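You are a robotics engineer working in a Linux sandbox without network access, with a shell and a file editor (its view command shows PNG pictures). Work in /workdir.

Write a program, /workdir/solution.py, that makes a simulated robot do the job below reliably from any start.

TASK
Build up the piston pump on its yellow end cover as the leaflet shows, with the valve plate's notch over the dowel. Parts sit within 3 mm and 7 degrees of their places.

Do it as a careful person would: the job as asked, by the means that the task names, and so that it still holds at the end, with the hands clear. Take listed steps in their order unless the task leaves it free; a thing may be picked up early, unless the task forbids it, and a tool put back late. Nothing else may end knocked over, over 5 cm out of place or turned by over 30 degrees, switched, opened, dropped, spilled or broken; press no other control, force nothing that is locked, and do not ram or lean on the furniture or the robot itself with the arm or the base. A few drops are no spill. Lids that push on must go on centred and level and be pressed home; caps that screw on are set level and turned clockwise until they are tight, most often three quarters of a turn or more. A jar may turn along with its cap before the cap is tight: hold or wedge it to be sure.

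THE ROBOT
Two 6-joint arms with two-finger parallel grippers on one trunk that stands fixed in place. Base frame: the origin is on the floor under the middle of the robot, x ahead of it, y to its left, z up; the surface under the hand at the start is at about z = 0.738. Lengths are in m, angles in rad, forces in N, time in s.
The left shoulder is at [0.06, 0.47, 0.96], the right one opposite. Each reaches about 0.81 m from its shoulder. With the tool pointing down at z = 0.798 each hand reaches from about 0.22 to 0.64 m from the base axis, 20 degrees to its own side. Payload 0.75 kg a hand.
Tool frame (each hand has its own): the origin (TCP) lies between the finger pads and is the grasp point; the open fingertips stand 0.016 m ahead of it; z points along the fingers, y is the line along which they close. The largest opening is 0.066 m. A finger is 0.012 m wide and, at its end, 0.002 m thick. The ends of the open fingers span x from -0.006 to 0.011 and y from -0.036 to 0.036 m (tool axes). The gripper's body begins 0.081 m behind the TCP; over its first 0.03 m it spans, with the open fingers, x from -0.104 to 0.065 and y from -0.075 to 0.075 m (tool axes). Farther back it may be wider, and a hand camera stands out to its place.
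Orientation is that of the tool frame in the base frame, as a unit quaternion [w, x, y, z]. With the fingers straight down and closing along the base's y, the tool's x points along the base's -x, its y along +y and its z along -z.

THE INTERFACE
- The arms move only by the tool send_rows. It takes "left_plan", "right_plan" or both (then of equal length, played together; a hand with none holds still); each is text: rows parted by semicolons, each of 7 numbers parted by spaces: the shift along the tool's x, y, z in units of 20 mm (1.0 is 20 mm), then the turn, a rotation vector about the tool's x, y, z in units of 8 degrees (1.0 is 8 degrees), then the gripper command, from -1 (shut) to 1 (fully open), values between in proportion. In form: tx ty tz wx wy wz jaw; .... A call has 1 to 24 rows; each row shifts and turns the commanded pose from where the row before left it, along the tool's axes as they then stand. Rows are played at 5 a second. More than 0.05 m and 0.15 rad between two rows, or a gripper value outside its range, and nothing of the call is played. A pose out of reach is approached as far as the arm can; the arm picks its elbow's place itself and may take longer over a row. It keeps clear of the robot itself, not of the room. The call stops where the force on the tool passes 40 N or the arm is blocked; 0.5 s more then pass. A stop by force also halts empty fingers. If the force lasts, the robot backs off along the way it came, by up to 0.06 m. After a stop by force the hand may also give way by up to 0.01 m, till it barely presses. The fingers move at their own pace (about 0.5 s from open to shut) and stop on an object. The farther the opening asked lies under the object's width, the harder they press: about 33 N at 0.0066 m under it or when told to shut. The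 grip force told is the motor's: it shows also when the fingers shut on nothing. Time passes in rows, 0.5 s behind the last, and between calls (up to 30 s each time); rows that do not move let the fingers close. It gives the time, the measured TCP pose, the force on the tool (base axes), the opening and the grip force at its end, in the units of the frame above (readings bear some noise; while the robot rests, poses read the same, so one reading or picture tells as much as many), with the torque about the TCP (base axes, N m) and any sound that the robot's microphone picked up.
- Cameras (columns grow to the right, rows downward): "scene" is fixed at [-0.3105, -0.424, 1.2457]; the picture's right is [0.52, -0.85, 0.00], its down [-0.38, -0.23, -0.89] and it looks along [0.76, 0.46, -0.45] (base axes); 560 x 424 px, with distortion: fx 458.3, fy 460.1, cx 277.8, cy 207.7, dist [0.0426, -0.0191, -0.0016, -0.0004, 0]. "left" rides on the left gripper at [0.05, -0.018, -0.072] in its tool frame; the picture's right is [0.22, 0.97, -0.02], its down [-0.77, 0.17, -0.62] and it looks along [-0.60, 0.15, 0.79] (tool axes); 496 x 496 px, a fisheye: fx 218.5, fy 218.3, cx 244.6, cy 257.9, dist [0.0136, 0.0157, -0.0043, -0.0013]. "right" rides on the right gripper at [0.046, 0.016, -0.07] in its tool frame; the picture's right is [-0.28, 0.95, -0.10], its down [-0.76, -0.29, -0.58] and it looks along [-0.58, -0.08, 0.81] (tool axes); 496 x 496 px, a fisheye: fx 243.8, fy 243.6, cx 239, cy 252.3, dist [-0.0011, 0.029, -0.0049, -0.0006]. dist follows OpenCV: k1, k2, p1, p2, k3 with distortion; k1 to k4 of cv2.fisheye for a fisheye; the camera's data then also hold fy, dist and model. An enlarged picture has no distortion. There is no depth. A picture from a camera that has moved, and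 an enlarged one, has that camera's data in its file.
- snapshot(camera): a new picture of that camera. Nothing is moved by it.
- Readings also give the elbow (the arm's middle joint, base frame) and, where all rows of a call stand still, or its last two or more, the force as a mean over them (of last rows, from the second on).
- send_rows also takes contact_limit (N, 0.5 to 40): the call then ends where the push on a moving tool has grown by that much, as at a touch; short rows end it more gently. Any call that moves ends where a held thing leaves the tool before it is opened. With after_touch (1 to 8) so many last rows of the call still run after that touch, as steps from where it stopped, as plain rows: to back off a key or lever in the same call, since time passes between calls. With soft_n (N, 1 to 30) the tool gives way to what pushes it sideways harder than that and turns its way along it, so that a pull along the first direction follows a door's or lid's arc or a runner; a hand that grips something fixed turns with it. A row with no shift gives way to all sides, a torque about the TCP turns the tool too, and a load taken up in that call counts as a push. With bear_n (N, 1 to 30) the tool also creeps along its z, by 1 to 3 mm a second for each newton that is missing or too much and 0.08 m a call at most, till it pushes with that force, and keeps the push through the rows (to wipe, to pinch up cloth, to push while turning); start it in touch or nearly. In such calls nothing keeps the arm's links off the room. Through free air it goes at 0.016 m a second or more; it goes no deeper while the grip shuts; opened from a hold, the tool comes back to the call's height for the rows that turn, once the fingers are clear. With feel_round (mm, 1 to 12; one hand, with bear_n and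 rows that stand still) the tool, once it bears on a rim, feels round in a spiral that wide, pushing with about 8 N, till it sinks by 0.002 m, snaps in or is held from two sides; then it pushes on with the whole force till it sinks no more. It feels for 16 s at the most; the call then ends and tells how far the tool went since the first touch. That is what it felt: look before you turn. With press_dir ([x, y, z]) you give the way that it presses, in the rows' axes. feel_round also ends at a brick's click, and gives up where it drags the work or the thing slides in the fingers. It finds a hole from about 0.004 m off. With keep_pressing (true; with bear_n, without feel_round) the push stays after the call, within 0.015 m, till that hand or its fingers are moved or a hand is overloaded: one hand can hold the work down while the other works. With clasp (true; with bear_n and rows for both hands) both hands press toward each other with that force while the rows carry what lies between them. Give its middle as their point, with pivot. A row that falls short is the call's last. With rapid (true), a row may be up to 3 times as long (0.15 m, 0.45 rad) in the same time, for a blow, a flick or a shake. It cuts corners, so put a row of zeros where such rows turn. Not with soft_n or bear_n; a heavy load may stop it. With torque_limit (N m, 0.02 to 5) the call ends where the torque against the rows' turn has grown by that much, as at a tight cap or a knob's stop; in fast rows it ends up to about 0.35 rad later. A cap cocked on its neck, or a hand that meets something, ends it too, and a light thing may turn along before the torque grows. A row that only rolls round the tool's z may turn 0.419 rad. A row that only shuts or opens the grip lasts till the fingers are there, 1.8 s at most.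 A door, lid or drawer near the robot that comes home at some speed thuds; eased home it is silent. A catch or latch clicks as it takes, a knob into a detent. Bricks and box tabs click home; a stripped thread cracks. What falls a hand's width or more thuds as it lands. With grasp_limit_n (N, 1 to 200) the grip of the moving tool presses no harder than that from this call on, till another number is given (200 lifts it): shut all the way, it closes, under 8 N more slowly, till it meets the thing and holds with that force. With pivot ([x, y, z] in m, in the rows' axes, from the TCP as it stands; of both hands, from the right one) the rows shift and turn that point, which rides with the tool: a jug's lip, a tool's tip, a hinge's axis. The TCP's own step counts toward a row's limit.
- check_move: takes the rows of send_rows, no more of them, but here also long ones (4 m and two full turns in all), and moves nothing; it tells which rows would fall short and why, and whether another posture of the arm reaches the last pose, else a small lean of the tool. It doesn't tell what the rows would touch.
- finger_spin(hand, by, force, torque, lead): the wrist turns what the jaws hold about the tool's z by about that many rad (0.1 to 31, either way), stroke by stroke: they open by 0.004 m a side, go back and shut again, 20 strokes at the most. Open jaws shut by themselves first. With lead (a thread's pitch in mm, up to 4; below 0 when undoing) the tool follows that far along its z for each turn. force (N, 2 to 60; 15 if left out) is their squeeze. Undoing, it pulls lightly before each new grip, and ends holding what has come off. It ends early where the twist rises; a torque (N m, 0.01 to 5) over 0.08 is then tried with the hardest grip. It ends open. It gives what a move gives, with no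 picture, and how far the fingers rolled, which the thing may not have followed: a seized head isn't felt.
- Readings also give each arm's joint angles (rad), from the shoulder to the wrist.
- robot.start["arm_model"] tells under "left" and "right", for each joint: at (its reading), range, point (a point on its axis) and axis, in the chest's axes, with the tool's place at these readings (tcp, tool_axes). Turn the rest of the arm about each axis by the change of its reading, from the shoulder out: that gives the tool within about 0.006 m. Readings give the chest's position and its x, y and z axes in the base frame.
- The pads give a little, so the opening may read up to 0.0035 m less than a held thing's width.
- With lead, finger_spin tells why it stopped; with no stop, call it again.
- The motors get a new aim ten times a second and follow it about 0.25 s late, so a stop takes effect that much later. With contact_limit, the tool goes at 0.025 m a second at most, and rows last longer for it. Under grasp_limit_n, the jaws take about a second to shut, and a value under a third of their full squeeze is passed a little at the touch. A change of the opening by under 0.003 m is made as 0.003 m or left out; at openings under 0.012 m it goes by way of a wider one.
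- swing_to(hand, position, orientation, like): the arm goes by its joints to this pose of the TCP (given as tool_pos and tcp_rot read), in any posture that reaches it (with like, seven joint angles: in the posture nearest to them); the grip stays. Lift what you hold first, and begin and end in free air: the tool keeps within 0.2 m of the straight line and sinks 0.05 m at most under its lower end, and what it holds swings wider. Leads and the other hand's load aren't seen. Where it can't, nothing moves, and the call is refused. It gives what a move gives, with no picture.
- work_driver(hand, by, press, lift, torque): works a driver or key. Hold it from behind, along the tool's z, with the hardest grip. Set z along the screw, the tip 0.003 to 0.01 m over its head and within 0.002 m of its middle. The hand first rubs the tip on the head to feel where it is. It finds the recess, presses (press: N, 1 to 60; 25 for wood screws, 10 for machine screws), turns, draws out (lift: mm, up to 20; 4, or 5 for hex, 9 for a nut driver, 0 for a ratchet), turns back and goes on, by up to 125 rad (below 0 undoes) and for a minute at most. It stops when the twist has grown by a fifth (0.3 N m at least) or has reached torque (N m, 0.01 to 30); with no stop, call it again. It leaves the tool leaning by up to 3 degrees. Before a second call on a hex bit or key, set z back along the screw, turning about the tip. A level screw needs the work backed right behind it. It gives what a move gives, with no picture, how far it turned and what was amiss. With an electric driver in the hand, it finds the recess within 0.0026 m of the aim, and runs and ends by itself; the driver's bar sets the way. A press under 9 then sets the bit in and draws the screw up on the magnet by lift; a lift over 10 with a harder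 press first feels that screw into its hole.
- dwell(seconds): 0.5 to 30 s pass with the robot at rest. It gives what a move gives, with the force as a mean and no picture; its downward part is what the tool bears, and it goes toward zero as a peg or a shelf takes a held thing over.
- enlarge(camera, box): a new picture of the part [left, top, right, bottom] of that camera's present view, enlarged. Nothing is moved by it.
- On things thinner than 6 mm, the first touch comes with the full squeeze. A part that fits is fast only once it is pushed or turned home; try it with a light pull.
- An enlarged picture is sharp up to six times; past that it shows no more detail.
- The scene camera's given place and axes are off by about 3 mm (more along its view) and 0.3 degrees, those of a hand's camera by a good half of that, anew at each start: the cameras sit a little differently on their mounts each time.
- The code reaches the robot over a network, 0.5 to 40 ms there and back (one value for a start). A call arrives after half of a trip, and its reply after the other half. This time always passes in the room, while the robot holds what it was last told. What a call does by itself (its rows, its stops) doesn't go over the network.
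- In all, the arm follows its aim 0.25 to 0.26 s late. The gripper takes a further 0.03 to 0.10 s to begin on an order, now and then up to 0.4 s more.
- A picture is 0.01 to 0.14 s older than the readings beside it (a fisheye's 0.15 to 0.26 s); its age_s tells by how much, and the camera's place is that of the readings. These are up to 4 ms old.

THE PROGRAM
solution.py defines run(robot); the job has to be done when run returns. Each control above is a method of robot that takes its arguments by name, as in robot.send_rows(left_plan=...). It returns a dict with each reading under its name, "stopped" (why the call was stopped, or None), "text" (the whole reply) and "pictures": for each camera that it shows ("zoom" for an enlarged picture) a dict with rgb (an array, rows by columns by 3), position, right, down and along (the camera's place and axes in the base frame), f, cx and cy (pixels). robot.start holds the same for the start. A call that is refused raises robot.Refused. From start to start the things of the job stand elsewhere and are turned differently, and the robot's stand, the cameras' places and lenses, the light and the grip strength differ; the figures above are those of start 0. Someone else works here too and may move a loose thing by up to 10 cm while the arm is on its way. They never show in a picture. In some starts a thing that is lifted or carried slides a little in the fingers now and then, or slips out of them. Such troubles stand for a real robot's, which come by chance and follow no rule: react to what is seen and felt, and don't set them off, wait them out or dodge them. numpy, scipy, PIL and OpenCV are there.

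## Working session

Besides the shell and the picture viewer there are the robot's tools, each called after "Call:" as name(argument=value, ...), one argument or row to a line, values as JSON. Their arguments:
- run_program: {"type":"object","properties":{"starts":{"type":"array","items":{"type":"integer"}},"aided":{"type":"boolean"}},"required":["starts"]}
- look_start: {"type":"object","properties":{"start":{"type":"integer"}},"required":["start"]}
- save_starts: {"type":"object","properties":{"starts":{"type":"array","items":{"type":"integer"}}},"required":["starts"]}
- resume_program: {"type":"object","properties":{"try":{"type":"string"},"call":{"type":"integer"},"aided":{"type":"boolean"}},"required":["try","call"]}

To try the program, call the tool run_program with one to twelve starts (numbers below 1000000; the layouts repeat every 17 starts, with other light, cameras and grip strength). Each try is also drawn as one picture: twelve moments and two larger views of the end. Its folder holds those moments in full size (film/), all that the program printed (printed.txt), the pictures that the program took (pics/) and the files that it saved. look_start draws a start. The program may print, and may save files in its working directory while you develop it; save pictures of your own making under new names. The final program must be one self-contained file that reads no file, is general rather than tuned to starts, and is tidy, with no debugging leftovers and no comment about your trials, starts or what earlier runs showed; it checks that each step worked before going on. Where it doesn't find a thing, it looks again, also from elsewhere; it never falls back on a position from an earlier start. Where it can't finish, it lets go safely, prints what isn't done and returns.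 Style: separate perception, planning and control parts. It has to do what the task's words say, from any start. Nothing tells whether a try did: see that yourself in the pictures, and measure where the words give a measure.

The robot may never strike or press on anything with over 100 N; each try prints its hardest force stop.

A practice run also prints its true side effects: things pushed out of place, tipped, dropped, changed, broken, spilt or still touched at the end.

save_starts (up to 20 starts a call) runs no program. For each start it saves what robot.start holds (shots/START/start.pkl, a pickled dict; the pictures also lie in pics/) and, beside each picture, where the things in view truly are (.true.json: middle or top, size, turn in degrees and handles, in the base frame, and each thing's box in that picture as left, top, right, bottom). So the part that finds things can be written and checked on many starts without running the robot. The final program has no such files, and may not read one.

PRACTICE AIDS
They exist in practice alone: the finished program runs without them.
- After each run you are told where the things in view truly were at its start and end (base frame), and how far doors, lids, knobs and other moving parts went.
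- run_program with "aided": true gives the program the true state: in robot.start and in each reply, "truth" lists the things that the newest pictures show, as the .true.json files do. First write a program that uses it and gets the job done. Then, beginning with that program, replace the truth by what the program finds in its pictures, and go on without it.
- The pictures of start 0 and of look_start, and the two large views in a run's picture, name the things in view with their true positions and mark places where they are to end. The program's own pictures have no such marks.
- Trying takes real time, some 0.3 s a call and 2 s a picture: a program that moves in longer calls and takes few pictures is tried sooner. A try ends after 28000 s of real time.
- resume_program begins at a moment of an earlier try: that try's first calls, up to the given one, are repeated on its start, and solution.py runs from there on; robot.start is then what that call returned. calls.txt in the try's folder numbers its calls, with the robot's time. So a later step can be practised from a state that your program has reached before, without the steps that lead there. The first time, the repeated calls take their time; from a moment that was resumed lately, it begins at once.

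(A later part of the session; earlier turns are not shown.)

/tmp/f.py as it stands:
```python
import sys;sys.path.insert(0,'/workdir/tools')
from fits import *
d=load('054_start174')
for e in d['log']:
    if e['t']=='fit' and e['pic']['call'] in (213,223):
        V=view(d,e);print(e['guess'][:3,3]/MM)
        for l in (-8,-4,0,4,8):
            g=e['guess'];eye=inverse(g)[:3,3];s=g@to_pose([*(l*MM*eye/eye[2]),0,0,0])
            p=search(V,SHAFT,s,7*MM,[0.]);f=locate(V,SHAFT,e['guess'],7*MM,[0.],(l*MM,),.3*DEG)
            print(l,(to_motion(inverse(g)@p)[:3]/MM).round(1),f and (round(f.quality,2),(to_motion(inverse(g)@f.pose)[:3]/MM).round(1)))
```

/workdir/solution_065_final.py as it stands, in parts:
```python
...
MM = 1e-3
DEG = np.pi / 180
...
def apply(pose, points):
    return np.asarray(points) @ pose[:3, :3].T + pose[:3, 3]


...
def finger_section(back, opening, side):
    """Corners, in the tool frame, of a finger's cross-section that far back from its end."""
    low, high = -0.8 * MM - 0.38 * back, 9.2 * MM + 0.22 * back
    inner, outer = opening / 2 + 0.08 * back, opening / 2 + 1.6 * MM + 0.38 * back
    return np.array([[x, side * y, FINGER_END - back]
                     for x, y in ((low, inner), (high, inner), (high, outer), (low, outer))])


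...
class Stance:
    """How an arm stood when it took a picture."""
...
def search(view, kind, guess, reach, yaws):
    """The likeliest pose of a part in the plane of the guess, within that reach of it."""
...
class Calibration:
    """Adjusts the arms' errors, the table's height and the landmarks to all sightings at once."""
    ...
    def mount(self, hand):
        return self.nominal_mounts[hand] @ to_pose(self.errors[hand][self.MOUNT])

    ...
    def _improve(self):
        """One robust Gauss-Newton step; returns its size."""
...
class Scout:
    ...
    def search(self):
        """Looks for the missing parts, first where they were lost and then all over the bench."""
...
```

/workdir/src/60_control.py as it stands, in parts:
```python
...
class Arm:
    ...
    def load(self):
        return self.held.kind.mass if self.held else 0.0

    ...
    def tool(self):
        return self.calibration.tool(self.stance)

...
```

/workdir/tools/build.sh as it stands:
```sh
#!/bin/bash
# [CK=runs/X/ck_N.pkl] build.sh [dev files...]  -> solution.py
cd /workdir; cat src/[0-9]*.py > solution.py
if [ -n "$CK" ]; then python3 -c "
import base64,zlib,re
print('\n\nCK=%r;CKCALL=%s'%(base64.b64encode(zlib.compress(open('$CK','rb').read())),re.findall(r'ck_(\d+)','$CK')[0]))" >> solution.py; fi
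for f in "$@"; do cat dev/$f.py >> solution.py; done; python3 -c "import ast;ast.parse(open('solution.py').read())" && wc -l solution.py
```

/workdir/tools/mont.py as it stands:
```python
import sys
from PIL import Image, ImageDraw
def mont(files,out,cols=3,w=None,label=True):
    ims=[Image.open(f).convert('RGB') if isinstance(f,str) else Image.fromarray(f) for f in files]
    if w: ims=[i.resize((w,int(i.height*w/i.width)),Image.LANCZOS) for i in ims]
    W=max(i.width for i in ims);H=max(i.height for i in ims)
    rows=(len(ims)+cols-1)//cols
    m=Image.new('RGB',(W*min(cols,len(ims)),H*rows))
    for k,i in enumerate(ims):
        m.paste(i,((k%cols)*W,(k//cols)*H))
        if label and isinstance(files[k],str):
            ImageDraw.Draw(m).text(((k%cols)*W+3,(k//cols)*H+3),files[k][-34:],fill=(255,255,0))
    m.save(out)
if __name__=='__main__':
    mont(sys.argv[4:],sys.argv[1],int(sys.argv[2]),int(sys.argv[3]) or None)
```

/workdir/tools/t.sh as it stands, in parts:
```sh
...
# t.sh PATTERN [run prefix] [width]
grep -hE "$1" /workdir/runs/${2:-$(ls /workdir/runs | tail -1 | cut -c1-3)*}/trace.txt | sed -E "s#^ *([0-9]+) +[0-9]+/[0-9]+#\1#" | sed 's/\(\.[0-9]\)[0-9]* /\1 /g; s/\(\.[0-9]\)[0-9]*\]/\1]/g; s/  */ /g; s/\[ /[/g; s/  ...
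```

```bash
cd /workdir; sed -n '/^def grip_pose/,/def route/p' src/50_planning.py
```

```text
def grip_pose(depth, heading, lean):
    """The tool pose, in a part's frame, whose fingers end at its axis and that deep under its top."""
    rotation = tool_rotation(heading, lean)
    corners = finger_section(0.0, 0.0, 1)[:2] @ rotation.T
    share = np.clip(0.5 - 0.7 * lean, 0.1, 0.9)
    beyond = np.interp(lean / DEG, [-45, 0, 48, 60], [-1.5 * MM, 0, 0, 4 * MM])
    pad = (1 - share) * corners[0] + share * corners[1] - beyond * direction(heading)
    return make_pose(rotation, -np.array([pad[0], pad[1], corners[:, 2].min() + depth]))


@dataclass
class Station:
    """A place where the fingers close or open on a part, and what they need there."""

    pose: np.ndarray      # the part's
    depth: float
    opening: float
    rise: float           # the hand comes and goes straight over this height
    solids: list
    load: float = 0.0

    def __post_init__(self):
        self.top = self.pose[:3, 3]
        self.solids = [solid for solid in self.solids if solid.distances(self.top[None])[0] < 0.2]
        self.points = hand_points(self.opening)

    def grip(self, heading, lean, height=0.0):
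        """The tool pose that far over the grip.

        The lean is reckoned from the part's axis. A part that lies is taken along it, whatever the heading.
        """
        if not lies(self.pose):
            return shifted(with_yaw(self.pose, 0) @ grip_pose(self.depth, heading, lean), height * UP)
        axis, way = self.pose[:3, 2], np.sign(lean)
        tool = grip_pose(6.5 * MM, np.arctan2(way * axis[1], way * axis[0]), lean - way * TURN / 4)
        return shifted(tool, self.top - (self.depth - 6 * MM) * axis + height * UP)


@dataclass
class Plan:
    hand: str
    lean: float
    pick_heading: float
    place_heading: float
    cost: float


class Planner:
    """Chooses grips and paths."""

    LOWER = np.array([-2.6, -1.7, 0.5, -2.6, 0.25, -2.97])
    UPPER = np.array([2.6, 1.18, 2.95, 2.6, 2.12, 2.97])
    COMFORT = np.array([[0.2, 0.1, 0.8, 0.5, 0.25, 0.12], [0.2, 0.1, 0.3, 0.5, 0.25, 0.12]])
    SPINS = np.arange(5, 360, 10) * DEG
    LEANS = np.array([0, 10, 20, 27, 33, 39, 44, 49, 55]) * DEG
    LIKED_LEAN = 30 * DEG
    LONGEST_SPAN = 0.597
    WRIST_RADIUS = 0.048
    LIFTING_TORQUE = 10.9    # the most under which a shoulder still rises
    OPEN_HAND = hand_points(FULL_OPENING)

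    def __init__(self, calibration):
        self.calibration = calibration
        self.tried_plans = []    # for the part that is being fitted

    def distrust(self, hand, pick_heading):
        """A cost for grips like those that have been tried in vain more than once."""
        alike = sum(plan.hand == hand and abs(wrap(plan.pick_heading - pick_heading)) < 25 * DEG
                    for plan in self.tried_plans)
        return max(alike - 1, 0)

    def strain(self, hand, tool):
        """A cost for nearing the joints' limits or the robot's own body."""
        joints = self.calibration.joints(hand, tool)
        cost = shortfall([joints - self.LOWER, self.UPPER - joints], self.COMFORT)
        if np.isfinite(cost) and tool[0, 3] < 0.43:
            points = apply(CHAINS[hand].forward(joints), np.vstack([-Chain.HAND * UP, self.OPEN_HAND]))
            room = np.min([part.distances(points) for part in ROBOT_BODY], axis=0)
            cost += shortfall(min(room[0] - self.WRIST_RADIUS, room.min()) - 8 * MM, 0.015)
        return cost

    def overload(self, hand, tool, load):
        """By how much torque the shoulder would be too weak to lift that load."""
        torques = CHAINS[hand].weight_torques(self.calibration.joints(hand, tool, load), load)
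        return max(torques[1] - self.LIFTING_TORQUE, 0)

    def station_cost(self, hand, station, heading, lean):
        tool = station.grip(heading, lean)
        cost = self.strain(hand, shifted(tool, station.rise * UP))
        if np.isfinite(cost):
            cost += self.strain(hand, tool) + 1.5 * self.overload(hand, tool, station.load)
        if np.isfinite(cost):
            cost += 3 * shortfall(clearance(tool, station.points, station.solids) + 1.5 * MM, 9 * MM)
        return cost

    def can_reach(self, hand, station):
        """Whether that hand has an easy grip at a station."""
        bearing = CHAINS[hand].bearing(station.top)
        return any(self.station_cost(hand, station, bearing + spin, lean) < 2
                   for lean, spin in itertools.product(self.LEANS[3:7], self.SPINS))

    def leans(self, pick, place):
        """The leans from a part's axis that serve at both stations, each with a cost."""
        if not lies(pick.pose):
            return [(lean, 5 * (lean - self.LIKED_LEAN)**2) for lean in self.LEANS]
        return [(lean + way * TURN / 4, 5 * (lean - self.LIKED_LEAN)**2)
                for lean in self.LEANS for way in ((-1, 1) if lies(place.pose) else (-1,))]

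    def spins(self, hand, station, lean):
        """The headings that a hand can choose from at a station, reckoned from the arm's bearing."""
        if lies(station.pose):
            return [(heading_of(station.grip(0, lean)) - CHAINS[hand].bearing(station.top)) % TURN]
        return self.SPINS

    def plan(self, pick, place, hands, symmetry):
        """The best way to take a part from one station to another, or None.

        With a symmetry, the part has to end with the second station's yaw or one that comes to the same.
        """
        found, turn = [], yaw_of(place.pose) - yaw_of(pick.pose)
        for hand, (lean, lean_cost) in itertools.product(hands, self.leans(pick, place)):
            if lies(pick.pose) and not np.isfinite(self.station_cost(hand, pick, 0, lean)):
                continue
            pick_bearing, place_bearing = (CHAINS[hand].bearing(station.top) for station in (pick, place))
            starts = {}
            for end_spin in self.spins(hand, place, lean):
                heading = place_bearing + end_spin
                end_cost = self.station_cost(hand, place, heading, lean)
                if not np.isfinite(end_cost):
                    continue
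                spins = self.spins(hand, pick, lean) if not symmetry else (
                    heading - turn - pick_bearing + np.arange(symmetry) * TURN / symmetry) % TURN
                for spin in spins:
                    if spin not in starts:
                        starts[spin] = (self.station_cost(hand, pick, pick_bearing + spin, lean)
                                        + self.distrust(hand, pick_bearing + spin))
                    cost = (starts[spin] + end_cost + lean_cost + 0.15 * abs(spin - end_spin)
                            + 0.1 * abs(wrap(end_spin)))
                    if np.isfinite(cost):
                        found.append(Plan(hand, lean, pick_bearing + spin, heading, cost))
        for plan in sorted(found, key=lambda plan: plan.cost)[:60]:
            poses = self.sweep(plan.hand, pick.grip(plan.pick_heading, plan.lean, pick.rise),
                               place.grip(plan.place_heading, plan.lean, place.rise))
            if all(np.isfinite(self.strain(plan.hand, tool)) for tool in poses):
                return plan
        return None

    def drag(self, hand, start, load, points, solids):
        """Poses that slide a load, round what is in its way, to where the shoulder can lift it."""
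        def tool_at(cell):
            return shifted(start, np.append(cell, 0) * 0.01)

        @functools.cache
        def toll(cell):
            lack = max(0.012 - clearance(tool_at(cell), points, solids), 0)
            return 1 + (lack / (4 * MM))**2 + self.strain(hand, tool_at(cell))

        queue, reached = [(0.0, [(0, 0)])], set()
        while queue:
            cost, path = heapq.heappop(queue)
            if path[-1] in reached:
                continue
            if not self.overload(hand, tool_at(path[-1]), load + 0.02):
                return [tool_at(cell) for a, b in zip([path[0], *path], path) for cell in np.linspace(a, b, 4)[1:]]
            reached.add(path[-1])
            for move in itertools.product((-1, 0, 1), repeat=2):
                cell = tuple(np.add(path[-1], move))
                if cell not in reached and np.isfinite(toll(cell)):
                    heapq.heappush(queue, (cost + norm(move) * toll(cell), [*path, cell]))
        return [start]

    def steadying_grip(self, hand, station, stroke):
        """The heading and lean of a low grip that can turn a part clockwise by a stroke, ending there."""
        bearing = CHAINS[hand].bearing(station.top)

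        def cost(grip):
            heading, lean = grip
            return (sum(self.station_cost(hand, station, heading + back, lean) for back in (0, stroke / 2, stroke))
                    + 2 * (heading - bearing) - 3 * lean)

        best = min(itertools.product(bearing - np.arange(30, 56, 5) * DEG, np.arange(52, 70, 4) * DEG), key=cost)
        return best if np.isfinite(cost(best)) else None

    def viewpoint(self, hand, eye, solids, spin=0.35, lean=35 * DEG):
        """A tool pose that puts the camera at the eye, as near that spin and lean as may be."""
        offset = self.calibration.mount(hand)[:3, 3]
        bearing = CHAINS[hand].bearing(eye)
        options = itertools.product(np.arange(0, 0.2, 0.02), [spin % TURN, *self.SPINS], [lean, *self.LEANS])
        for back, turn, slant in sorted(options, key=lambda o: 12 * o[0] + abs(o[1] - spin % TURN)
                                        + 2.5 * abs(o[2] - lean)):
            rotation = tool_rotation(bearing + turn, slant)
            tool = make_pose(rotation, eye - back * direction(bearing) - rotation @ offset)
            if self.strain(hand, tool) < 0.6 and clearance(tool, self.OPEN_HAND, solids) > 0.02:
                return tool
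        return None

    def within_reach(self, hand, tool):
        """The pose, drawn toward the shoulder as far as the arm's length calls for."""
        bearing, distance, height = CHAINS[hand].wrist(tool)
        excess = distance - np.sqrt(self.LONGEST_SPAN**2 - height**2)
        return shifted(tool, -max(excess, 0) * direction(bearing))

    def within_bend(self, hand, tool):
        """The pose, tipped about the fingers as far as the wrist's limit calls for."""
        for _ in range(4):
            joints = self.calibration.joints(hand, tool)
            if (excess := joints[4] - self.UPPER[4]) <= 0:
                break
            tipping = to_pose([0, 0, 0, *(-excess * CHAINS[hand].screws(joints)[3:, 4])])
            tool = make_pose((tipping @ tool)[:3, :3], tool[:3, 3])
        return tool

    @staticmethod
    def sweep(hand, start, end):
        """Poses that swing the hand round the shoulder, well clear of it, and keep what it holds upright."""
        chain = CHAINS[hand]
        ends, slants, nearest = [], [], 0.28
        for tool in (start, end):
            wrist = chain.wrist(tool)
            roll = chain.side * chain.solve(tool)[5]
            spin = np.pi - roll + wrap(heading_of(tool) - wrist[0] - np.pi + roll)
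            ends.append(np.append(wrist, spin))
            slants.append(make_pose(rot_z(-heading_of(tool)) @ tool[:3, :3]))
            nearest = min(nearest, (tool[:3, 3] - chain.shoulder) @ direction(wrist[0]))
        change, slant = ends[1] - ends[0], to_motion(inverse(slants[0]) @ slants[1])
        length = norm(change * [0.6, 1, 1, 0.25]) + 0.25 * norm(slant)
        poses = []
        for share in np.linspace(0, 1, int(length / 0.02) + 2):
            bearing, distance, height, spin = ends[0] + share * change
            rotation = rot_z(bearing + spin) @ (slants[0] @ to_pose(share * slant))[:3, :3]
            distance = max(distance, nearest - chain.HAND * rotation[:, 2] @ direction(bearing))
            wrist = chain.shoulder + distance * direction(bearing) + height * UP
            poses.append(make_pose(rotation, wrist + chain.HAND * rotation[:, 2]))
        return poses

    def route(self, hand, start, end, points, solids):
```

```bash
cd /workdir; cat src/35_calibration.py; cat src/70_scout.py
```

```text
# ------------------------------------------------------------------------------------------------
# Perception: where the hands truly are
# ------------------------------------------------------------------------------------------------

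@dataclass(eq=False)
class Landmark:
    """An upright part for as long as it stands in one place."""

    state: np.ndarray   # x, y, z, yaw
    level: float        # height of its top over the table

    @property
    def pose(self):
        return upright(self.state[:3], self.state[3])


class Calibration:
    """Adjusts the arms' errors, the table's height and the landmarks to all sightings at once."""

    OFFSET, YIELD, MOUNT, BASE = (slice(6 * i, 6 * i + 6) for i in range(4))
    ARM_SPREAD = np.concatenate([np.array([1.2, 0.7, 0.7, 2.5, 2.5, 2.5]) * DEG,
                                 np.array([0.01, 0.1, 0.15, 0.6, 0.6, 0.6]) * DEG,
                                 [0.9 * MM] * 3, [0.2 * DEG] * 3, [3 * MM] * 3, [0.3 * DEG] * 3])
    CAMERA_NOISE = np.array([0.5 * MM] * 3 + [0.14 * DEG] * 3)
    USUAL_TABLE = 0.738
    ARMS = {"left": slice(0, 24), "right": slice(24, 48)}
    TABLE = 48

    def __init__(self, mounts):
        self.nominal_mounts = mounts
        self.errors = {hand: np.zeros(24) for hand in SIDE}
        self.table = self.USUAL_TABLE
        self.landmarks = []
        self.sightings = []

    def base(self, hand):
        shoulder = upright(CHAINS[hand].shoulder)
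        return shoulder @ to_pose(self.errors[hand][self.BASE]) @ inverse(shoulder)

    def mount(self, hand):
        return self.nominal_mounts[hand] @ to_pose(self.errors[hand][self.MOUNT])

    def _joint_errors(self, hand, joints, load):
        errors = self.errors[hand]
        return errors[self.OFFSET] + errors[self.YIELD] * CHAINS[hand].weight_torques(joints, load)

    def tool(self, stance):
        """The tool's true pose."""
        joints = stance.joints + self._joint_errors(stance.hand, stance.joints, stance.load)
        return self.base(stance.hand) @ CHAINS[stance.hand].forward(joints)

    def camera(self, stance):
        return self.tool(stance) @ self.mount(stance.hand)

    def joints(self, hand, tool, load=0.0):
        """The joint readings at which the tool truly has that pose."""
        joints = CHAINS[hand].solve(inverse(self.base(hand)) @ tool)
        return joints - self._joint_errors(hand, joints, load)

    def add(self, fit, landmark):
        if landmark not in self.landmarks:
            self.landmarks.append(landmark)
        noise = fit.weights @ adjoint(inverse(fit.pose)) * self.CAMERA_NOISE
        soften = np.linalg.inv(np.linalg.cholesky(np.eye(6) + noise @ noise.T))
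        self.sightings.append((fit, soften, landmark))
        for _ in range(8):
            if self._improve() < 1e-3:
                break

    def _camera_jacobian(self, stance, camera):
        chain = CHAINS[stance.hand]
        screws = chain.screws(stance.joints + self.errors[stance.hand][self.OFFSET])
        return np.hstack([screws, screws * chain.weight_torques(stance.joints, stance.load),
                          adjoint(camera), adjoint(upright(chain.shoulder))])

    def _improve(self):
        """One robust Gauss-Newton step; returns its size."""
        places = {mark: self.TABLE + 1 + 4 * i + np.arange(4) for i, mark in enumerate(self.landmarks)}
        spread = np.concatenate([self.ARM_SPREAD, self.ARM_SPREAD, [0.012],
                                 *[[0.05, 0.05, 0.02, 0.1]] * len(places)])
        normal = np.diag(spread**-2.0)
        gradient = normal @ np.concatenate([self.errors["left"], self.errors["right"],
                                            [self.table - self.USUAL_TABLE], np.zeros(4 * len(places))])

        def include(columns, jacobian, residual):
            weight = 1 / (1 + residual @ residual / 12)
            normal[np.ix_(columns, columns)] += weight * jacobian.T @ jacobian
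            gradient[columns] += weight * jacobian.T @ residual

        for mark, columns in places.items():
            gap = mark.state[2:3] - self.table - mark.level
            include([self.TABLE, columns[2]], np.array([[-1, 1]]) / (0.4 * MM), gap / (0.4 * MM))
        cameras = {}
        for fit, soften, mark in self.sightings:
            key = fit.stance.joints.tobytes()
            if key not in cameras:
                camera = self.camera(fit.stance)
                cameras[key] = inverse(camera), self._camera_jacobian(fit.stance, camera)
            to_camera, camera_jacobian = cameras[key]
            pose = mark.pose
            own = np.zeros((6, 4))
            own[:3, :3], own[5, 3] = pose[:3, :3].T, 1
            jacobian = np.hstack([-adjoint(inverse(pose)) @ camera_jacobian, own])
            include(np.r_[self.ARMS[fit.stance.hand], places[mark]], soften @ fit.weights @ jacobian,
                    soften @ fit.residual(to_camera @ pose))
        step = -np.linalg.solve(normal, gradient)
        for hand, columns in self.ARMS.items():
            self.errors[hand] += step[columns]
        self.table += step[self.TABLE]
        for mark, columns in places.items():
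            mark.state += step[columns]
        return abs(step[:self.TABLE]).max()


# ------------------------------------------------------------------------------------------------
# The job
# ------------------------------------------------------------------------------------------------

class Scout:
    """Carries the hands' cameras over the bench to find things."""

    FIRST_ROUND = [(0.37, 0.12), (0.36, 0.35), (0.58, 0.37), (0.57, 0.14)]
    SECOND_ROUND = [(0.28, 0.23), (0.47, 0.25), (0.47, 0.48), (0.68, 0.27), (0.6, 0.03), (0.3, 0.03), (0.28, 0.45)]

    def __init__(self, bench, mover):
        self.bench, self.mover, self.calibration = bench, mover, bench.calibration

    def sight_cover(self, arm, guess, reach):
        """A view and a good fit of the cover, as seen by a hand that may be some degrees off."""
        view = self.bench.view(arm, COVER, guess, reach)
        fit = view and locate(view, COVER, inverse(self.calibration.camera(view.stance)) @ guess, reach,
                              all_yaws(COVER, 4 * DEG), (-0.014, 0.0, 0.014), 4 * DEG)
        return (view, fit) if fit and fit.quality > GOOD_FIT else (None, None)

    def find_cover(self):
        for place in ((0.43, 0.02), (0.43, -0.04), (0.38, 0.2), (0.38, -0.2), (0.52, 0.12), (0.52, -0.12)):
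            arm = self.mover.nearest_arm(place)
            self.mover.look_from(arm, place, 0.33, lean=22 * DEG)
            plane = upright([*arm.camera[:2, 3], self.calibration.table + COVER.height])
            for _, pose in candidates(arm.snapshot(), COVER, inverse(arm.camera) @ plane, 0.25, 4):
                _, fit = self.sight_cover(arm, arm.camera @ pose, 0.015)
                if fit:
                    cover = Thing(COVER, self.bench.pose_of(fit), COVER.height, fitted=True)
                    self.bench.record(cover, fit, stays=0.06)
                    return cover
        raise Hopeless("the end cover is nowhere to be seen")

    def calibrate(self, cover):
        """Looks at the cover from several sides with each hand, and finds its dowel."""
        dowel = []
        for arm in self.mover.arms.values():
            seen = 0
            for height, spin, lean in ((0.3, 0.3, 35), (0.25, 1.3, 15), (0.23, 2.6, 5),
                                       (0.23, 0.9, 40), (0.2, 0.3, 30)):
                self.mover.look_from(arm, cover.top, height if seen else 0.3, spin, lean * DEG)
                reach = 0.025 if seen else 0.06
                view, fit = self.sight_cover(arm, cover.pose, reach)
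                if fit:
                    self.bench.record(cover, fit, stays=reach)
                    dowel.append(dowel_scores(view, fit.pose))
                    seen += 1
            if seen < 3:
                raise Failed("the end cover cannot be made out")
        cover.pose = cover.pose @ upright((0, 0, 0), np.nanmedian(dowel, axis=0).argmax() * TURN / 4)

    def check_cover(self):
        """Looks whether the pump still stands in its place, and finds it again if not."""
        cover, *parts = [thing for thing in self.bench.things if thing.fitted]
        for arm in reversed(self.mover.arms.values()):
            self.mover.look_from(arm, cover.top, 0.27)
            if self.bench.observe(arm, cover):
                return
        found = self.find_cover().pose
        turn = wrap(yaw_of(found) - yaw_of(cover.pose), TURN / 4)
        self.bench.carry([cover, *parts], cover.pose, with_yaw(found, yaw_of(cover.pose) + turn))
        if not parts:
            self.calibrate(cover)

    def missing(self):
        return [kind for kind in MOST_DISTINCT_FIRST if self.bench.lacks(kind)]

    def survey(self):
        """Finds the cover if need be, and the fixtures and all loose parts anew."""
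        bench = self.bench
        if not bench.things:
            cover = self.find_cover()
            self.calibrate(cover)
            bench.things.append(cover)
        bench.chart = Chart()
        for place in self.both_sides(self.FIRST_ROUND[::-1], "right"):
            self.mover.look_from(self.mover.nearest_arm(place), place, 0.31, lean=20 * DEG)
            bench.survey(self.mover.nearest_arm(place))
        bench.things = [thing for thing in bench.things if thing.fitted]
        bench.fixtures = bench.chart.fixtures(self.calibration.table, bench.things[0].solid)
        self.search()

    @staticmethod
    def both_sides(places, first):
        return [(x, -y * SIDE[hand]) for hand in (first, OTHER[first]) for x, y in places]

    def comb(self, places, height, least_match=LIKELY_MATCH):
        """Looks down from one place after the other for as long as a part is missing."""
        for place in places:
            if self.missing():
                self.mover.look_from(self.mover.nearest_arm(place), place, height, lean=10 * DEG)
                self.bench.scan(self.mover.nearest_arm(place), self.missing(), least_match)

    def search(self):
        """Looks for the missing parts, first where they were lost and then all over the bench."""
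        for kind, place in self.bench.last_seen.items():
            if self.bench.lacks(kind):
                outward = direction(self.mover.nearest_arm(place).chain.bearing(place))
                self.comb([place + step * outward for step in (-0.03, -0.13, 0.08)], 0.26 + kind.height / 2)
        self.comb(self.both_sides(self.FIRST_ROUND, "left"), 0.3)
        self.comb([fixture.pose[:3, 3] for fixture in self.bench.fixtures[1::-1]], 0.35, FAINT_MATCH)
        self.comb(self.both_sides(self.SECOND_ROUND, "left"), 0.28, FAINT_MATCH)
        self.comb(self.both_sides(np.add(self.FIRST_ROUND, 0.05), "right"), 0.36, FAINT_MATCH)
```

```bash
cd /workdir; python3 - <<'E'
import pickle,numpy as np
np.set_printoptions(precision=1,suppress=True,linewidth=200)
true={231:.765,232:.766,233:.756,234:.768,235:.750,236:.762,237:.752,238:.764,242:.769,243:.755,247:.760,248:.766}
for s,z in true.items():
    L=pickle.load(open(f'runs/065_start{s}/log.pkl','rb'))
    e=L['errors']
    print(s,'table err %.1f'%((L['table']-(z-.019))*1e3),end=' ')
    if s==231: print(type(e),{k:np.shape(v) for k,v in e.items()} if isinstance(e,dict) else np.shape(e))
    print()
E
awk '/PICK valve/{f=1} /PICK drive/{f=0} f' runs/065_start247/trace.txt | sed -E "s#^ *([0-9]+) +[0-9]+/[0-9]+#\1#" | cut -c1-120 | grep -E "PICK|LOWER|HELD|SITS|ENTER|TROUBLE"
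```

```text
231 table err -1.4 <class 'dict'> {'left': (24,), 'right': (24,)}

232 table err -4.1 
233 table err 2.1 
234 table err -1.5 
235 table err 0.5 
236 table err -0.7 
237 table err -1.6 
238 table err 1.0 
242 table err -0.5 
243 table err -2.0 
247 table err -6.2 
248 table err -2.0 
125 PICK valve plate [443.76 137.   761.5 ] left lean 39 head -126 -> -36 cost 1.94 real 121 cpu 9
139   LOWER 0.4 f 1.7 -> 2.0
150   HELD valve plate True [0.08 0.39 0.14] [ 0.69  1.04 -0.36] tilt 0.3 M 0.09
154   HELD valve plate True [-0.04  0.11 -0.06] [-0.03 -0.    0.01] tilt 0.5 M 0.09
168   LOWER 3.3 f 1.3 -> 8.4
172   HELD valve plate True [-0.   -0.08  0.08] [ 0.    0.   -0.06] tilt 0.8 M 0.07
172 ENTER False
185   LOWER 3.6 f 1.5 -> 4.3
189   HELD valve plate True [-0.01  0.01 -0.05] [-0.03 -0.    0.02] tilt 0.1 M 0.08
189 ENTER False
197   LOWER 3.4 f 1.0 -> 6.1
197 ENTER True
203   LOWER 4.0 f 6.1 -> 8.4
210 SITS valve plate [ 2.24 -3.23  1.54] -0.1
215 SITS valve plate [ 2.2  -2.96  1.63] -0.7
215 TROUBLE the valve plate has not come to rest in its place
219 PICK valve plate [474.7  -48.34 775.65] right lean 27 head 60 -> 61 cost 1.71 real 236 cpu 12
233   LOWER -0.0 f 2.9 -> 1.8
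242   HELD valve plate True [-0.73 -0.57 -0.11] [-0.21  0.16  0.35] tilt 0.8 M 0.08
246   HELD valve plate True [-0.    0.24 -0.06] [-0.12  0.01 -0.14] tilt 0.2 M 0.08
268   LOWER -0.8 f 0.8 -> 4.7
268 ENTER True
268   LOWER -0.3 f 4.7 -> 4.7
276 SITS valve plate [-0.37  0.02 -0.02] 0.3
```

```bash
cd /workdir; for d in runs/054_* runs/065_*; do echo -n "$d: "; grep -h "PRESS left .* force 20" $d/trace.txt | awk '{printf "%s ", $5}'; echo -n " | valve: "; awk '/PICK valve/{f=1} /PICK drive/{f=0} f' $d/trace.txt | grep LOWER | awk '{printf "%s ", $4}'; echo; done; sed -n 1,22p src/50_planning.py; sed -n '205,240p' src/10_geometry.py; grep -n "class View" -A50 src/30_views.py | cut -d- -f2-
```

```text
runs/054_start170: 0.0 0.5 0.3 0.0 -0.1 -0.0 0.1  | valve: -0.3 -0.3 0.2 
runs/054_start172: 1.2 2.0 1.5 1.8 1.6 1.4 1.5  | valve: -0.4 0.6 -0.6 
runs/054_start173: 2.0 1.9 12.0 1.8 2.2 2.0 2.0 2.2  | valve: -0.5 -0.1 0.4 
runs/054_start174: -0.7 -0.3 -0.3 -0.5 -0.6 -0.5 -1.1  | valve: -1.0 0.2 0.7 
runs/054_start175: -1.2 -1.8 -0.9 -0.8 -0.2 -0.7 -0.8  | valve: 0.3 0.2 0.7 
runs/054_start176: 0.2 10.6 0.1 0.1 0.2 0.2 -0.1 1.0  | valve: -0.9 0.3 4.2 0.7 0.2 
runs/054_start179: 2.6 2.6 2.7 13.2 2.8 2.5 2.9 2.6  | valve: 0.2 -0.4 0.1 
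runs/054_start180: 0.4 0.5 0.5 0.5 -0.1 0.0 0.3  | valve: -0.3 0.6 -0.2 
runs/054_start181: 0.7 1.1 0.6 0.5 0.3 0.8 1.0  | valve: -0.3 0.5 0.7 
runs/054_start182: 1.4 11.9 1.5 1.4 12.0 1.3 5.6 1.4 1.4  | valve: 0.7 -0.6 -0.1 
runs/054_start183: 0.7 10.6 0.9 0.7 0.8 0.6 0.8 0.8  | valve: 0.2 -0.9 -0.4 
runs/054_start184: 0.6 0.5 8.2 0.4 0.1 0.6 0.6 0.5  | valve: 0.2 0.2 0.7 
runs/065_start231: 1.2 1.3 1.3 1.0 1.4 1.3 1.4  | valve: -0.3 2.0 0.8 
runs/065_start232: 2.8 12.0 2.7 2.5 2.7 2.7 3.1 2.9  | valve: -0.7 1.4 1.7 
runs/065_start233: -0.0 -0.1 -0.1 -0.0 -0.3 -0.1 -0.0  | valve: 0.4 -0.6 -0.1 
runs/065_start234: 0.4 0.7 6.5 0.3 0.5 0.2 0.3 0.4  | valve: -1.2 11.7 2.1 -0.4 
runs/065_start235: -0.0 10.5 -0.0 -0.0 0.4 0.2 -0.1 0.1  | valve: -0.4 -0.4 0.1 
runs/065_start236: -0.0 1.9 -0.1 -0.1 7.5 -0.0 -0.0 -0.0  | valve: 0.6 -0.1 0.4 
runs/065_start237: 1.9 1.8 9.1 1.9 1.5 1.6 1.7 1.9  | valve: -0.5 -0.8 -0.3 
runs/065_start238: -1.3 6.2 -0.2 -0.1 -0.2 -0.7 -0.9 -1.2  | valve: -0.6 -0.1 0.4 
runs/065_start242: -0.3 -0.5 -0.4 -0.7 -0.6 -0.8 -0.6  | valve: -0.2 0.1 0.6 
runs/065_start243: 2.0 13.7 2.2 2.3 11.5 2.1 2.0 1.9 2.3  | valve: -0.7 -0.9 -0.4 
runs/065_start247: 1.3 1.4 1.9 1.0 1.6 1.6 1.8  | valve: 0.4 3.3 3.6 3.4 4.0 -0.0 -0.8 -0.3 
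runs/065_start248: 3.1 11.5 8.5 2.6 2.6 2.9 2.8 2.8  | valve: -0.0 -0.3 0.2 


# ------------------------------------------------------------------------------------------------
# Planning
# ------------------------------------------------------------------------------------------------

def box_points(x, y, z, spacing=15):
    """Points on the faces of a box whose limits are given in mm."""
    limits = np.array([x, y, z])
    ticks = [np.linspace(low, high, int((high - low) / spacing) + 2) for low, high in limits]
    points = np.array(list(itertools.product(*ticks)))
    return points[((points == limits[:, 0]) | (points == limits[:, 1])).any(1)] * MM


GRIPPER_BOXES = [((-30, 30), (-75, 75), (-100, -70)), ((-113, -57), (-23, 23), (-125, -95)),
                 ((40, 68), (-35, 35), (-92, -68))]
GRIPPER_BODY = np.vstack([box_points(*box) for box in GRIPPER_BOXES])
ROBOT_BODY = [Solid(upright((0, 0, 0.838)), 0.3, half=(0.176, 0.7)),
              *(Solid(upright((*chain.shoulder[:2], top)), top - 0.8, radius)
                for chain in CHAINS.values() for top, radius in ((0.877, 0.141), (1.1, 0.11)))]


                         self.side * np.arctan2(m[0, 1], -m[0, 0])])


CHAINS = {hand: Chain(hand) for hand in SIDE}

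FULL_OPENING = 0.066
FINGER_END = 0.016


def finger_section(back, opening, side):
    """Corners, in the tool frame, of a finger's cross-section that far back from its end."""
    low, high = -0.8 * MM - 0.38 * back, 9.2 * MM + 0.22 * back
    inner, outer = opening / 2 + 0.08 * back, opening / 2 + 1.6 * MM + 0.38 * back
    return np.array([[x, side * y, FINGER_END - back]
                     for x, y in ((low, inner), (high, inner), (high, outer), (low, outer))])


@dataclass
class Solid:
    """A prism hanging down from its pose: a rectangle of the half sizes, grown by the radius."""

    pose: np.ndarray
    height: float
    radius: float = 0.0
    half: tuple = (0.0, 0.0)

    def distances(self, points):
        local = (points - self.pose[:3, 3]) @ self.pose[:3, :3]
        x, y = abs(local[:, 0]) - self.half[0], abs(local[:, 1]) - self.half[1]
        aside = corner_distance(x, y) - self.radius
        return corner_distance(aside, abs(local[:, 2] + self.height / 2) - self.height / 2)

    def aside(self, point):
        """How far a point lies outside the prism's footprint."""
        return corner_distance(*(abs(apply(inverse(self.pose), point)[:2]) - self.half)) - self.radius

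61:class View:
    """A hand camera's picture, with a mask of the pixels where nothing is known to hide a plane."""

    def __init__(self, picture, stance, mount, opening, plane):
        self.rgb = np.asarray(picture["rgb"], np.uint8)
        self.lens = Lens(picture)
        self.stance = stance
        self.plane = plane
        self.clear = np.zeros(self.rgb.shape[:2], np.uint8)
        self.clear[3:-3, 3:-3] = 1
        if self.lens.fisheye is not None:
            rows, columns = np.indices(self.clear.shape)
            radius = np.hypot(columns - self.lens.centre[0], rows - self.lens.centre[1])
            self.clear[radius > Lens.FIELD * self.lens.focal[0]] = 0
        for side in (-1, 1):
            sections = [apply(inverse(mount), finger_section(back, opening, side))
                        for back in np.linspace(-0.001, 0.075, 13)]
            for near, far in zip(sections, sections[1:]):
                self.hide(np.vstack([near, far]), margin=0.008)

    def hide(self, points, margin=0.003):
        """Masks a convex body, given by points in the camera's frame, with a margin in rad."""
        heights = apply(inverse(self.plane), points)[:, 2:]
        if heights.max() > 1.5 * MM:
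            pixels = self.lens.project(points - np.minimum(heights, 0) * self.plane[:3, 2])
            hull = cv2.convexHull(np.clip(pixels, -2e4, 2e4).astype(np.int32))
            cv2.fillConvexPoly(self.clear, hull, 0)
            cv2.polylines(self.clear, [hull], True, 0, int(2 * margin * self.lens.focal[0]) + 1)

    def hide_cylinder(self, top, radius, height):
        self.hide(apply(top, cylinder_points(radius, height)))

    def shows(self, points):
        return sample(self.clear, self.lens.project(points)[None])[0] > 0

    def blueness(self):
        """A view of how blue each pixel is, in which shadows and highlights have no edges."""
        _, green, blue = cv2.split(cv2.GaussianBlur(self.rgb.astype(np.float32), (0, 0), 0.7) + 15)
        view = copy(self)
        view.rgb = cv2.merge([100 * np.log(blue / green)] * 3)
        return view

    def flatten(self, plane, half, step):
        """The picture and its mask, drawn onto a square of the plane (a pose in the camera's frame)."""
        count = int(round(half / step))
        ticks = np.arange(-count, count + 1) * step
        points = (plane[:3, 3] + ticks[None, :, None] * plane[:3, 0]
                  + ticks[:, None, None] * plane[:3, 1])
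        pixels = self.lens.project(points)
        image = self.rgb.astype(np.float32)
        shrink = step * self.lens.focal[0] / norm(plane[:3, 3])
```

```bash
cd /workdir; python3 - <<'E'
import pickle,numpy as np,glob,re
np.set_printoptions(precision=1,suppress=True,linewidth=200)
for d in sorted(glob.glob('runs/054_*')+glob.glob('runs/065_*')):
    L=pickle.load(open(d+'/log.pkl','rb'))
    e=L['errors'];T=open(d+'/trace.txt').read()
    out=[]
    for k in ('spring','ball guide'):
        m=re.search(r'PICK %s .*?\] (\w)\w+ lean (\d+).*?LOWER (\S+) f (\S+) -> (\S+)'%k,T,re.S)
        out.append('%s%s %s(%+.0f)'%(m[1],m[2],m[3],float(m[5])-float(m[4])))
    p=np.median([float(x) for x in re.findall(r'PRESS left (\S+) force 20',T)])
    print(d[-3:],'L',e['left'][12:15]*1e3,'R',e['right'][12:15]*1e3,'press %.1f'%p,out,'nomL',L['mounts']['left'][:3,3]*1e3)
E
```

```text
170 L [-0.6 -0.7 -0.2] R [-1.1  1.1  0.2] press 0.0 ['l39 -0.4(-0)', 'l39 -0.6(+0)'] nomL [ 51.6  -9.4 -72.8]
172 L [0.2 0.4 0.6] R [ 0.8 -0.5 -1. ] press 1.5 ['l39 -0.6(+2)', 'r27 -0.3(+5)'] nomL [ 48.8 -12.6 -70.6]
173 L [-1.   1.  -0.8] R [ 0.6 -1.5 -0.6] press 2.0 ['r33 -0.5(+1)', 'l33 0.7(+3)'] nomL [ 45.6 -14.8 -69.5]
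174 L [ 0.7  2.  -0.5] R [0.4 0.6 0.9] press -0.5 ['l39 -0.2(+3)', 'l33 0.7(+1)'] nomL [ 49.2 -16.  -73.4]
175 L [-1.4  1.6  0.2] R [ 0.  -0.   1.7] press -0.8 ['l33 0.1(+1)', 'l33 0.1(-1)'] nomL [ 50.8 -15.  -70. ]
176 L [-0.7  2.3  2.1] R [-0.1  0.5  0.3] press 0.2 ['l33 0.8(+1)', 'l33 0.1(+0)'] nomL [ 46.  -10.  -71.3]
179 L [ 0.1  1.  -0.3] R [ 0.1  0.4 -0.6] press 2.7 ['l39 0.3(-1)', 'l39 -0.1(-0)'] nomL [ 49.6 -15.7 -73. ]
180 L [ 0.6 -0.6  0.3] R [-1.8  1.4  0.7] press 0.4 ['l39 0.5(+0)', 'l39 -1.0(+0)'] nomL [ 48.9 -14.  -69.5]
181 L [-0.3  0.1 -0.8] R [-1.4  0.7  0.3] press 0.7 ['l33 -0.3(+2)', 'r27 0.4(-1)'] nomL [ 45.3  -8.  -69.3]
182 L [-0.6  0.7  1. ] R [ 0.2  1.2 -0.2] press 1.4 ['l33 0.7(+0)', 'l39 0.2(-0)'] nomL [ 51.8  -7.3 -70.9]
183 L [ 0.1  0.1 -0.5] R [1.  0.  0.1] press 0.8 ['l33 -1.4(+1)', 'l33 0.0(+2)'] nomL [ 53.3 -18.  -74.1]
184 L [-0.6  1.7 -0. ] R [0.  1.  0.2] press 0.6 ['l39 -0.2(+0)', 'l39 -0.1(-1)'] nomL [ 52.3  -7.8 -70.9]
231 L [-0.5 -0.6  1.1] R [-2.   0.7  0.2] press 1.3 ['r27 0.3(+5)', 'l39 -0.9(-0)'] nomL [ 55.  -11.1 -72. ]
232 L [ 0.1  2.2 -0.6] R [ 1.3 -1.2 -1. ] press 2.8 ['l39 1.0(+7)', 'r27 0.3(+2)'] nomL [ 49.4 -16.2 -74.2]
233 L [-1.6  0.5  1.3] R [0.1 0.  0.4] press -0.1 ['l33 -0.3(+0)', 'l39 0.1(+0)'] nomL [ 58.1 -12.1 -75. ]
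234 L [-0.2  0.2  0.1] R [-1.8  2.2  1.1] press 0.4 ['l33 -1.6(-0)', 'l33 0.0(+1)'] nomL [ 47.6 -11.6 -72.1]
235 L [-0.7  1.3  0.5] R [-0.3 -0.7 -0.3] press 0.1 ['l39 0.7(+1)', 'l39 0.4(+2)'] nomL [ 51.3  -9.5 -70.8]
236 L [0.4 0.6 0.8] R [0.3 0.  0.6] press 0.0 ['l39 -0.7(+2)', 'l39 0.1(-2)'] nomL [ 53.1 -16.1 -73.2]
237 L [-2.   1.2  0.7] R [ 0.  -0.9 -1. ] press 1.9 ['l39 0.4(-1)', 'r33 -0.0(-0)'] nomL [ 49.2  -8.4 -71.4]
238 L [ 0.1 -0.4 -0.1] R [-0.9  1.2  1.1] press -0.4 ['l39 -0.5(+0)', 'l39 -1.0(-1)'] nomL [ 52.5  -7.7 -74.9]
242 L [-1.5  0.7 -0.4] R [-0.   0.7  1.3] press -0.6 ['l39 -0.1(+0)', 'l33 0.8(-0)'] nomL [ 48.5 -14.4 -74. ]
243 L [-0.9  2.4  1.3] R [-0.1  0.2 -0.4] press 2.2 ['l33 0.7(+1)', 'l33 0.7(+0)'] nomL [ 55.7  -8.  -71.9]
247 L [-2.5  2.4 -2.8] R [-0.   1.6  0.8] press 1.6 ['l39 4.3(+16)', 'l39 2.9(+7)'] nomL [ 45.1 -13.  -70.9]
248 L [0.4 1.5 0.1] R [-0.2  0.6 -0.4] press 2.8 ['l39 -1.1(-0)', 'l39 0.4(+2)'] nomL [ 53.9 -18.6 -74.2]
```

```bash
cd /workdir; tools/build.sh >/dev/null; cat tools/lib.py | head -20; nproc; cat > tools/prior.py <<'E'
from tools.ck import *
import re,copy as _c,sys
from multiprocessing import Pool
np.set_printoptions(precision=1,suppress=True,linewidth=200)
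VARS=[(.9,.9,.2),(.9,1.6,.2),(1.2,2.2,.2),(1.5,3,.2),(2,5,.2),(.9,3,.2)]
def one(d):
    run=d.split('/')[-1]
    L=pickle.load(open(d+'/log.pkl','rb'));T=open(d+'/trace.txt').read()
    S={e['call']:e for e in L['log'] if e['t']=='send'}
    P=[(int(c),float(x)) for c,x in re.findall(r'(\d+) +\d+/\d+ +PRESS left (\S+) force 20',T)]
    med=np.median([x for c,x in P]);P=[c for c,x in P if abs(x-med)<1.5]
    def low(c,hand,call):
        t=c.tool(Stance(hand,S[call]['joints'],0.))
        return apply(t,np.vstack([finger_section(0,S[call]['op'],s) for s in(-1,1)]))[:,2].min()-c.table
    out=[]
    for which in (0,None):
        job=ck(run,which);c=job.calibration;row=[]
        for xy,z,r in VARS:
            sp=Calibration.ARM_SPREAD.copy();sp[12:15]=np.array([xy,xy,z])*MM;sp[15:18]=r*DEG;c.ARM_SPREAD=sp
            for _ in range(12):
                if c._improve()<1e-5:break
            row.append([(np.mean([low(c,'right',k-1) for k in P])-.114)/MM,low(c,'left',409)/MM if run.endswith('247') else np.nan,c.errors['left'][14]/MM,c.errors['right'][14]/MM])
        out.append(row)
    return out
ds=sorted(glob.glob('/workdir/runs/054_*')+glob.glob('/workdir/runs/065_*'))
R=np.array(Pool(4).map(one,ds));np.save('/tmp/prior.npy',R)
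for w in (0,1):
    for i,v in enumerate(VARS):
        x=R[:,w,i];print(w,v,'press mean %.2f sd %.2f min %.1f max %.1f'%(x[:,0].mean(),x[:,0].std(),x[:,0].min(),x[:,0].max()),'247L %.1f'%np.nanmax(x[:,1]),'zL %.1f+-%.1f zR %.1f+-%.1f'%(x[:,2].mean(),x[:,2].std(),x[:,3].mean(),x[:,3].std()),'corr %.2f'%np.corrcoef(x[:,0],x[:,3])[0,1])
E
OMP_NUM_THREADS=1 OPENBLAS_NUM_THREADS=1 python3 -m tools.prior
```

```text
import os; os.environ.setdefault('OMP_NUM_THREADS','1'); os.environ.setdefault('OPENBLAS_NUM_THREADS','1')
import glob,sys,pickle,time
sys.path.insert(0,'/workdir/tools')
from mont import mont
for _f in sorted(glob.glob('/workdir/src/[0-8]*.py')): exec(compile(open(_f).read(),_f,'exec'))
np.set_printoptions(precision=2,suppress=True,linewidth=200)
def overlay(view,kind,pose,text=None):
    im=view.rgb.copy();c=view.clear
    im[(cv2.dilate(c,None)-c)>0]=(0,255,255)
    if pose is not None:
        for u in view.lens.project(apply(pose,kind.edges[:,:3])):
            if abs(u).max()<3000: cv2.circle(im,(int(round(u[0]*16)),int(round(u[1]*16))),14,(255,0,255),-1,cv2.LINE_AA,4)
    if text: cv2.putText(im,text,(4,20),0,.65,(0,0,0),4);cv2.putText(im,text,(4,20),0,.65,(255,255,0),2)
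    return im
2
0 (0.9, 0.9, 0.2) press mean -0.13 sd 1.29 min -2.8 max 2.3 247L 8.3 zL 0.2+-0.5 zR 0.2+-0.4 corr -0.76
0 (0.9, 1.6, 0.2) press mean 0.08 sd 0.95 min -1.9 max 1.8 247L 7.5 zL 0.5+-1.0 zR 0.4+-0.9 corr -0.52
0 (1.2, 2.2, 0.2) press mean 0.13 sd 0.77 min -1.3 max 1.6 247L 6.5 zL 0.5+-1.3 zR 0.4+-1.2 corr -0.45
0 (1.5, 3, 0.2) press mean 0.17 sd 0.61 min -0.9 max 1.3 247L 5.5 zL 0.5+-1.6 zR 0.5+-1.4 corr -0.29
0 (2, 5, 0.2) press mean 0.22 sd 0.49 min -0.8 max 1.1 247L 4.1 zL 0.4+-2.0 zR 0.5+-1.7 corr 0.15
0 (0.9, 3, 0.2) press mean 0.37 sd 0.80 min -1.5 max 2.1 247L 6.6 zL 0.9+-1.6 zR 0.7+-1.6 corr 0.13
1 (0.9, 0.9, 0.2) press mean -0.16 sd 1.08 min -1.8 max 1.8 247L 5.6 zL 0.1+-0.9 zR 0.2+-0.7 corr -0.81
1 (0.9, 1.6, 0.2) press mean -0.01 sd 0.66 min -1.2 max 1.2 247L 4.1 zL 0.2+-1.6 zR 0.3+-1.3 corr -0.47
1 (1.2, 2.2, 0.2) press mean -0.02 sd 0.52 min -1.1 max 0.9 247L 3.3 zL 0.2+-1.8 zR 0.3+-1.6 corr -0.22
1 (1.5, 3, 0.2) press mean -0.02 sd 0.49 min -1.1 max 0.7 247L 2.8 zL 0.1+-2.0 zR 0.3+-1.7 corr 0.10
1 (2, 5, 0.2) press mean -0.02 sd 0.52 min -1.0 max 0.9 247L 2.4 zL 0.1+-2.2 zR 0.3+-1.9 corr 0.42
1 (0.9, 3, 0.2) press mean 0.11 sd 0.58 min -1.3 max 1.3 247L 3.1 zL 0.3+-2.0 zR 0.4+-1.8 corr 0.27
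```

```bash
cd /workdir; python3 - <<'E'
s=open('tools/prior.py').read()
s=s.replace("VARS=[(.9,.9,.2),(.9,1.6,.2),(1.2,2.2,.2),(1.5,3,.2),(2,5,.2),(.9,3,.2)]","VARS=[(.9,.9,.2),(1.2,2.2,.2),(1.5,3,.2),(1.5,4,.2),(2,3,.2),(2,4,.2),(3,5,.2),(2,4,.3),(2,4,.13)]")
s=s.replace("    out=[]\n","""    H={int(c) for c in re.findall(r'(\\d+) +\\d+/\\d+ +HELD (?:valve|retainer|thrust|piston|spring|ball)[a-z ]* True',T)}
    hand={e['pic']['call']:e['hand'] for e in L['log'] if e['t']=='view'}
    F={e['pic']['call']:e['pose'] for e in L['log'] if e['t']=='fit' and e['pic']['call'] in H and e['pose'] is not None}
    def side(c,h):
        ys=[(c.mount(h)@p)[1,3]/MM for k,p in F.items() if hand[k]==h]
        return np.median(ys) if ys else np.nan
    out=[]
""")
s=s.replace("c.errors['right'][14]/MM])","c.errors['right'][14]/MM,side(c,'left'),side(c,'right')])")
s=s.replace("'corr %.2f'%np.corrcoef(x[:,0],x[:,3])[0,1])","'corr %.2f'%np.corrcoef(x[:,0],x[:,3])[0,1],'yL %.2f+-%.2f yR %.2f+-%.2f'%(np.nanmean(x[:,4]),np.nanstd(x[:,4]),x[:,5].mean(),x[:,5].std()))")
open('tools/prior.py','w').write(s)
E
python3 -m tools.prior
```

```text
0 (0.9, 0.9, 0.2) press mean -0.13 sd 1.29 min -2.8 max 2.3 247L 8.3 zL 0.2+-0.5 zR 0.2+-0.4 corr -0.76 yL 0.01+-0.41 yR 0.04+-0.48
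0 (1.2, 2.2, 0.2) press mean 0.13 sd 0.77 min -1.3 max 1.6 247L 6.5 zL 0.5+-1.3 zR 0.4+-1.2 corr -0.45 yL 0.01+-0.33 yR -0.04+-0.34
0 (1.5, 3, 0.2) press mean 0.17 sd 0.61 min -0.9 max 1.3 247L 5.5 zL 0.5+-1.6 zR 0.5+-1.4 corr -0.29 yL -0.00+-0.30 yR -0.07+-0.29
0 (1.5, 4, 0.2) press mean 0.26 sd 0.57 min -0.9 max 1.4 247L 5.1 zL 0.6+-1.8 zR 0.6+-1.6 corr 0.05 yL 0.01+-0.30 yR -0.08+-0.27
0 (2, 3, 0.2) press mean 0.09 sd 0.59 min -0.8 max 1.3 247L 5.1 zL 0.3+-1.6 zR 0.4+-1.3 corr -0.44 yL -0.04+-0.28 yR -0.08+-0.27
0 (2, 4, 0.2) press mean 0.17 sd 0.50 min -0.7 max 1.0 247L 4.5 zL 0.4+-1.8 zR 0.5+-1.5 corr -0.10 yL -0.03+-0.28 yR -0.09+-0.26
0 (3, 5, 0.2) press mean 0.12 sd 0.47 min -0.8 max 1.0 247L 3.5 zL 0.2+-2.0 zR 0.4+-1.6 corr 0.08 yL -0.05+-0.27 yR -0.10+-0.24
0 (2, 4, 0.3) press mean 0.14 sd 0.50 min -0.7 max 1.0 247L 4.5 zL 0.4+-1.8 zR 0.4+-1.6 corr -0.09 yL -0.03+-0.28 yR -0.08+-0.25
0 (2, 4, 0.13) press mean 0.20 sd 0.51 min -0.7 max 1.1 247L 4.5 zL 0.4+-1.8 zR 0.5+-1.5 corr -0.11 yL -0.03+-0.28 yR -0.09+-0.26
1 (0.9, 0.9, 0.2) press mean -0.16 sd 1.08 min -1.8 max 1.8 247L 5.6 zL 0.1+-0.9 zR 0.2+-0.7 corr -0.81 yL -0.05+-0.27 yR -0.02+-0.27
1 (1.2, 2.2, 0.2) press mean -0.02 sd 0.52 min -1.1 max 0.9 247L 3.3 zL 0.2+-1.8 zR 0.3+-1.6 corr -0.22 yL -0.06+-0.26 yR -0.04+-0.23
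1 (1.5, 3, 0.2) press mean -0.02 sd 0.49 min -1.1 max 0.7 247L 2.8 zL 0.1+-2.0 zR 0.3+-1.7 corr 0.10 yL -0.06+-0.27 yR -0.05+-0.22
1 (1.5, 4, 0.2) press mean 0.01 sd 0.51 min -1.1 max 0.8 247L 2.6 zL 0.2+-2.1 zR 0.3+-1.9 corr 0.34 yL -0.06+-0.27 yR -0.05+-0.22
1 (2, 3, 0.2) press mean -0.06 sd 0.48 min -1.0 max 0.6 247L 2.8 zL 0.1+-2.0 zR 0.3+-1.7 corr 0.06 yL -0.07+-0.27 yR -0.05+-0.22
1 (2, 4, 0.2) press mean -0.03 sd 0.50 min -1.0 max 0.7 247L 2.5 zL 0.1+-2.2 zR 0.3+-1.8 corr 0.31 yL -0.07+-0.27 yR -0.05+-0.22
1 (3, 5, 0.2) press mean -0.06 sd 0.53 min -1.1 max 0.9 247L 2.3 zL 0.1+-2.2 zR 0.3+-1.9 corr 0.40 yL -0.08+-0.27 yR -0.05+-0.22
1 (2, 4, 0.3) press mean -0.04 sd 0.48 min -1.0 max 0.6 247L 2.5 zL 0.1+-2.2 zR 0.3+-1.8 corr 0.30 yL -0.07+-0.27 yR -0.04+-0.22
1 (2, 4, 0.13) press mean -0.03 sd 0.54 min -1.1 max 0.9 247L 2.6 zL 0.1+-2.2 zR 0.3+-1.9 corr 0.33 yL -0.07+-0.27 yR -0.07+-0.22
```

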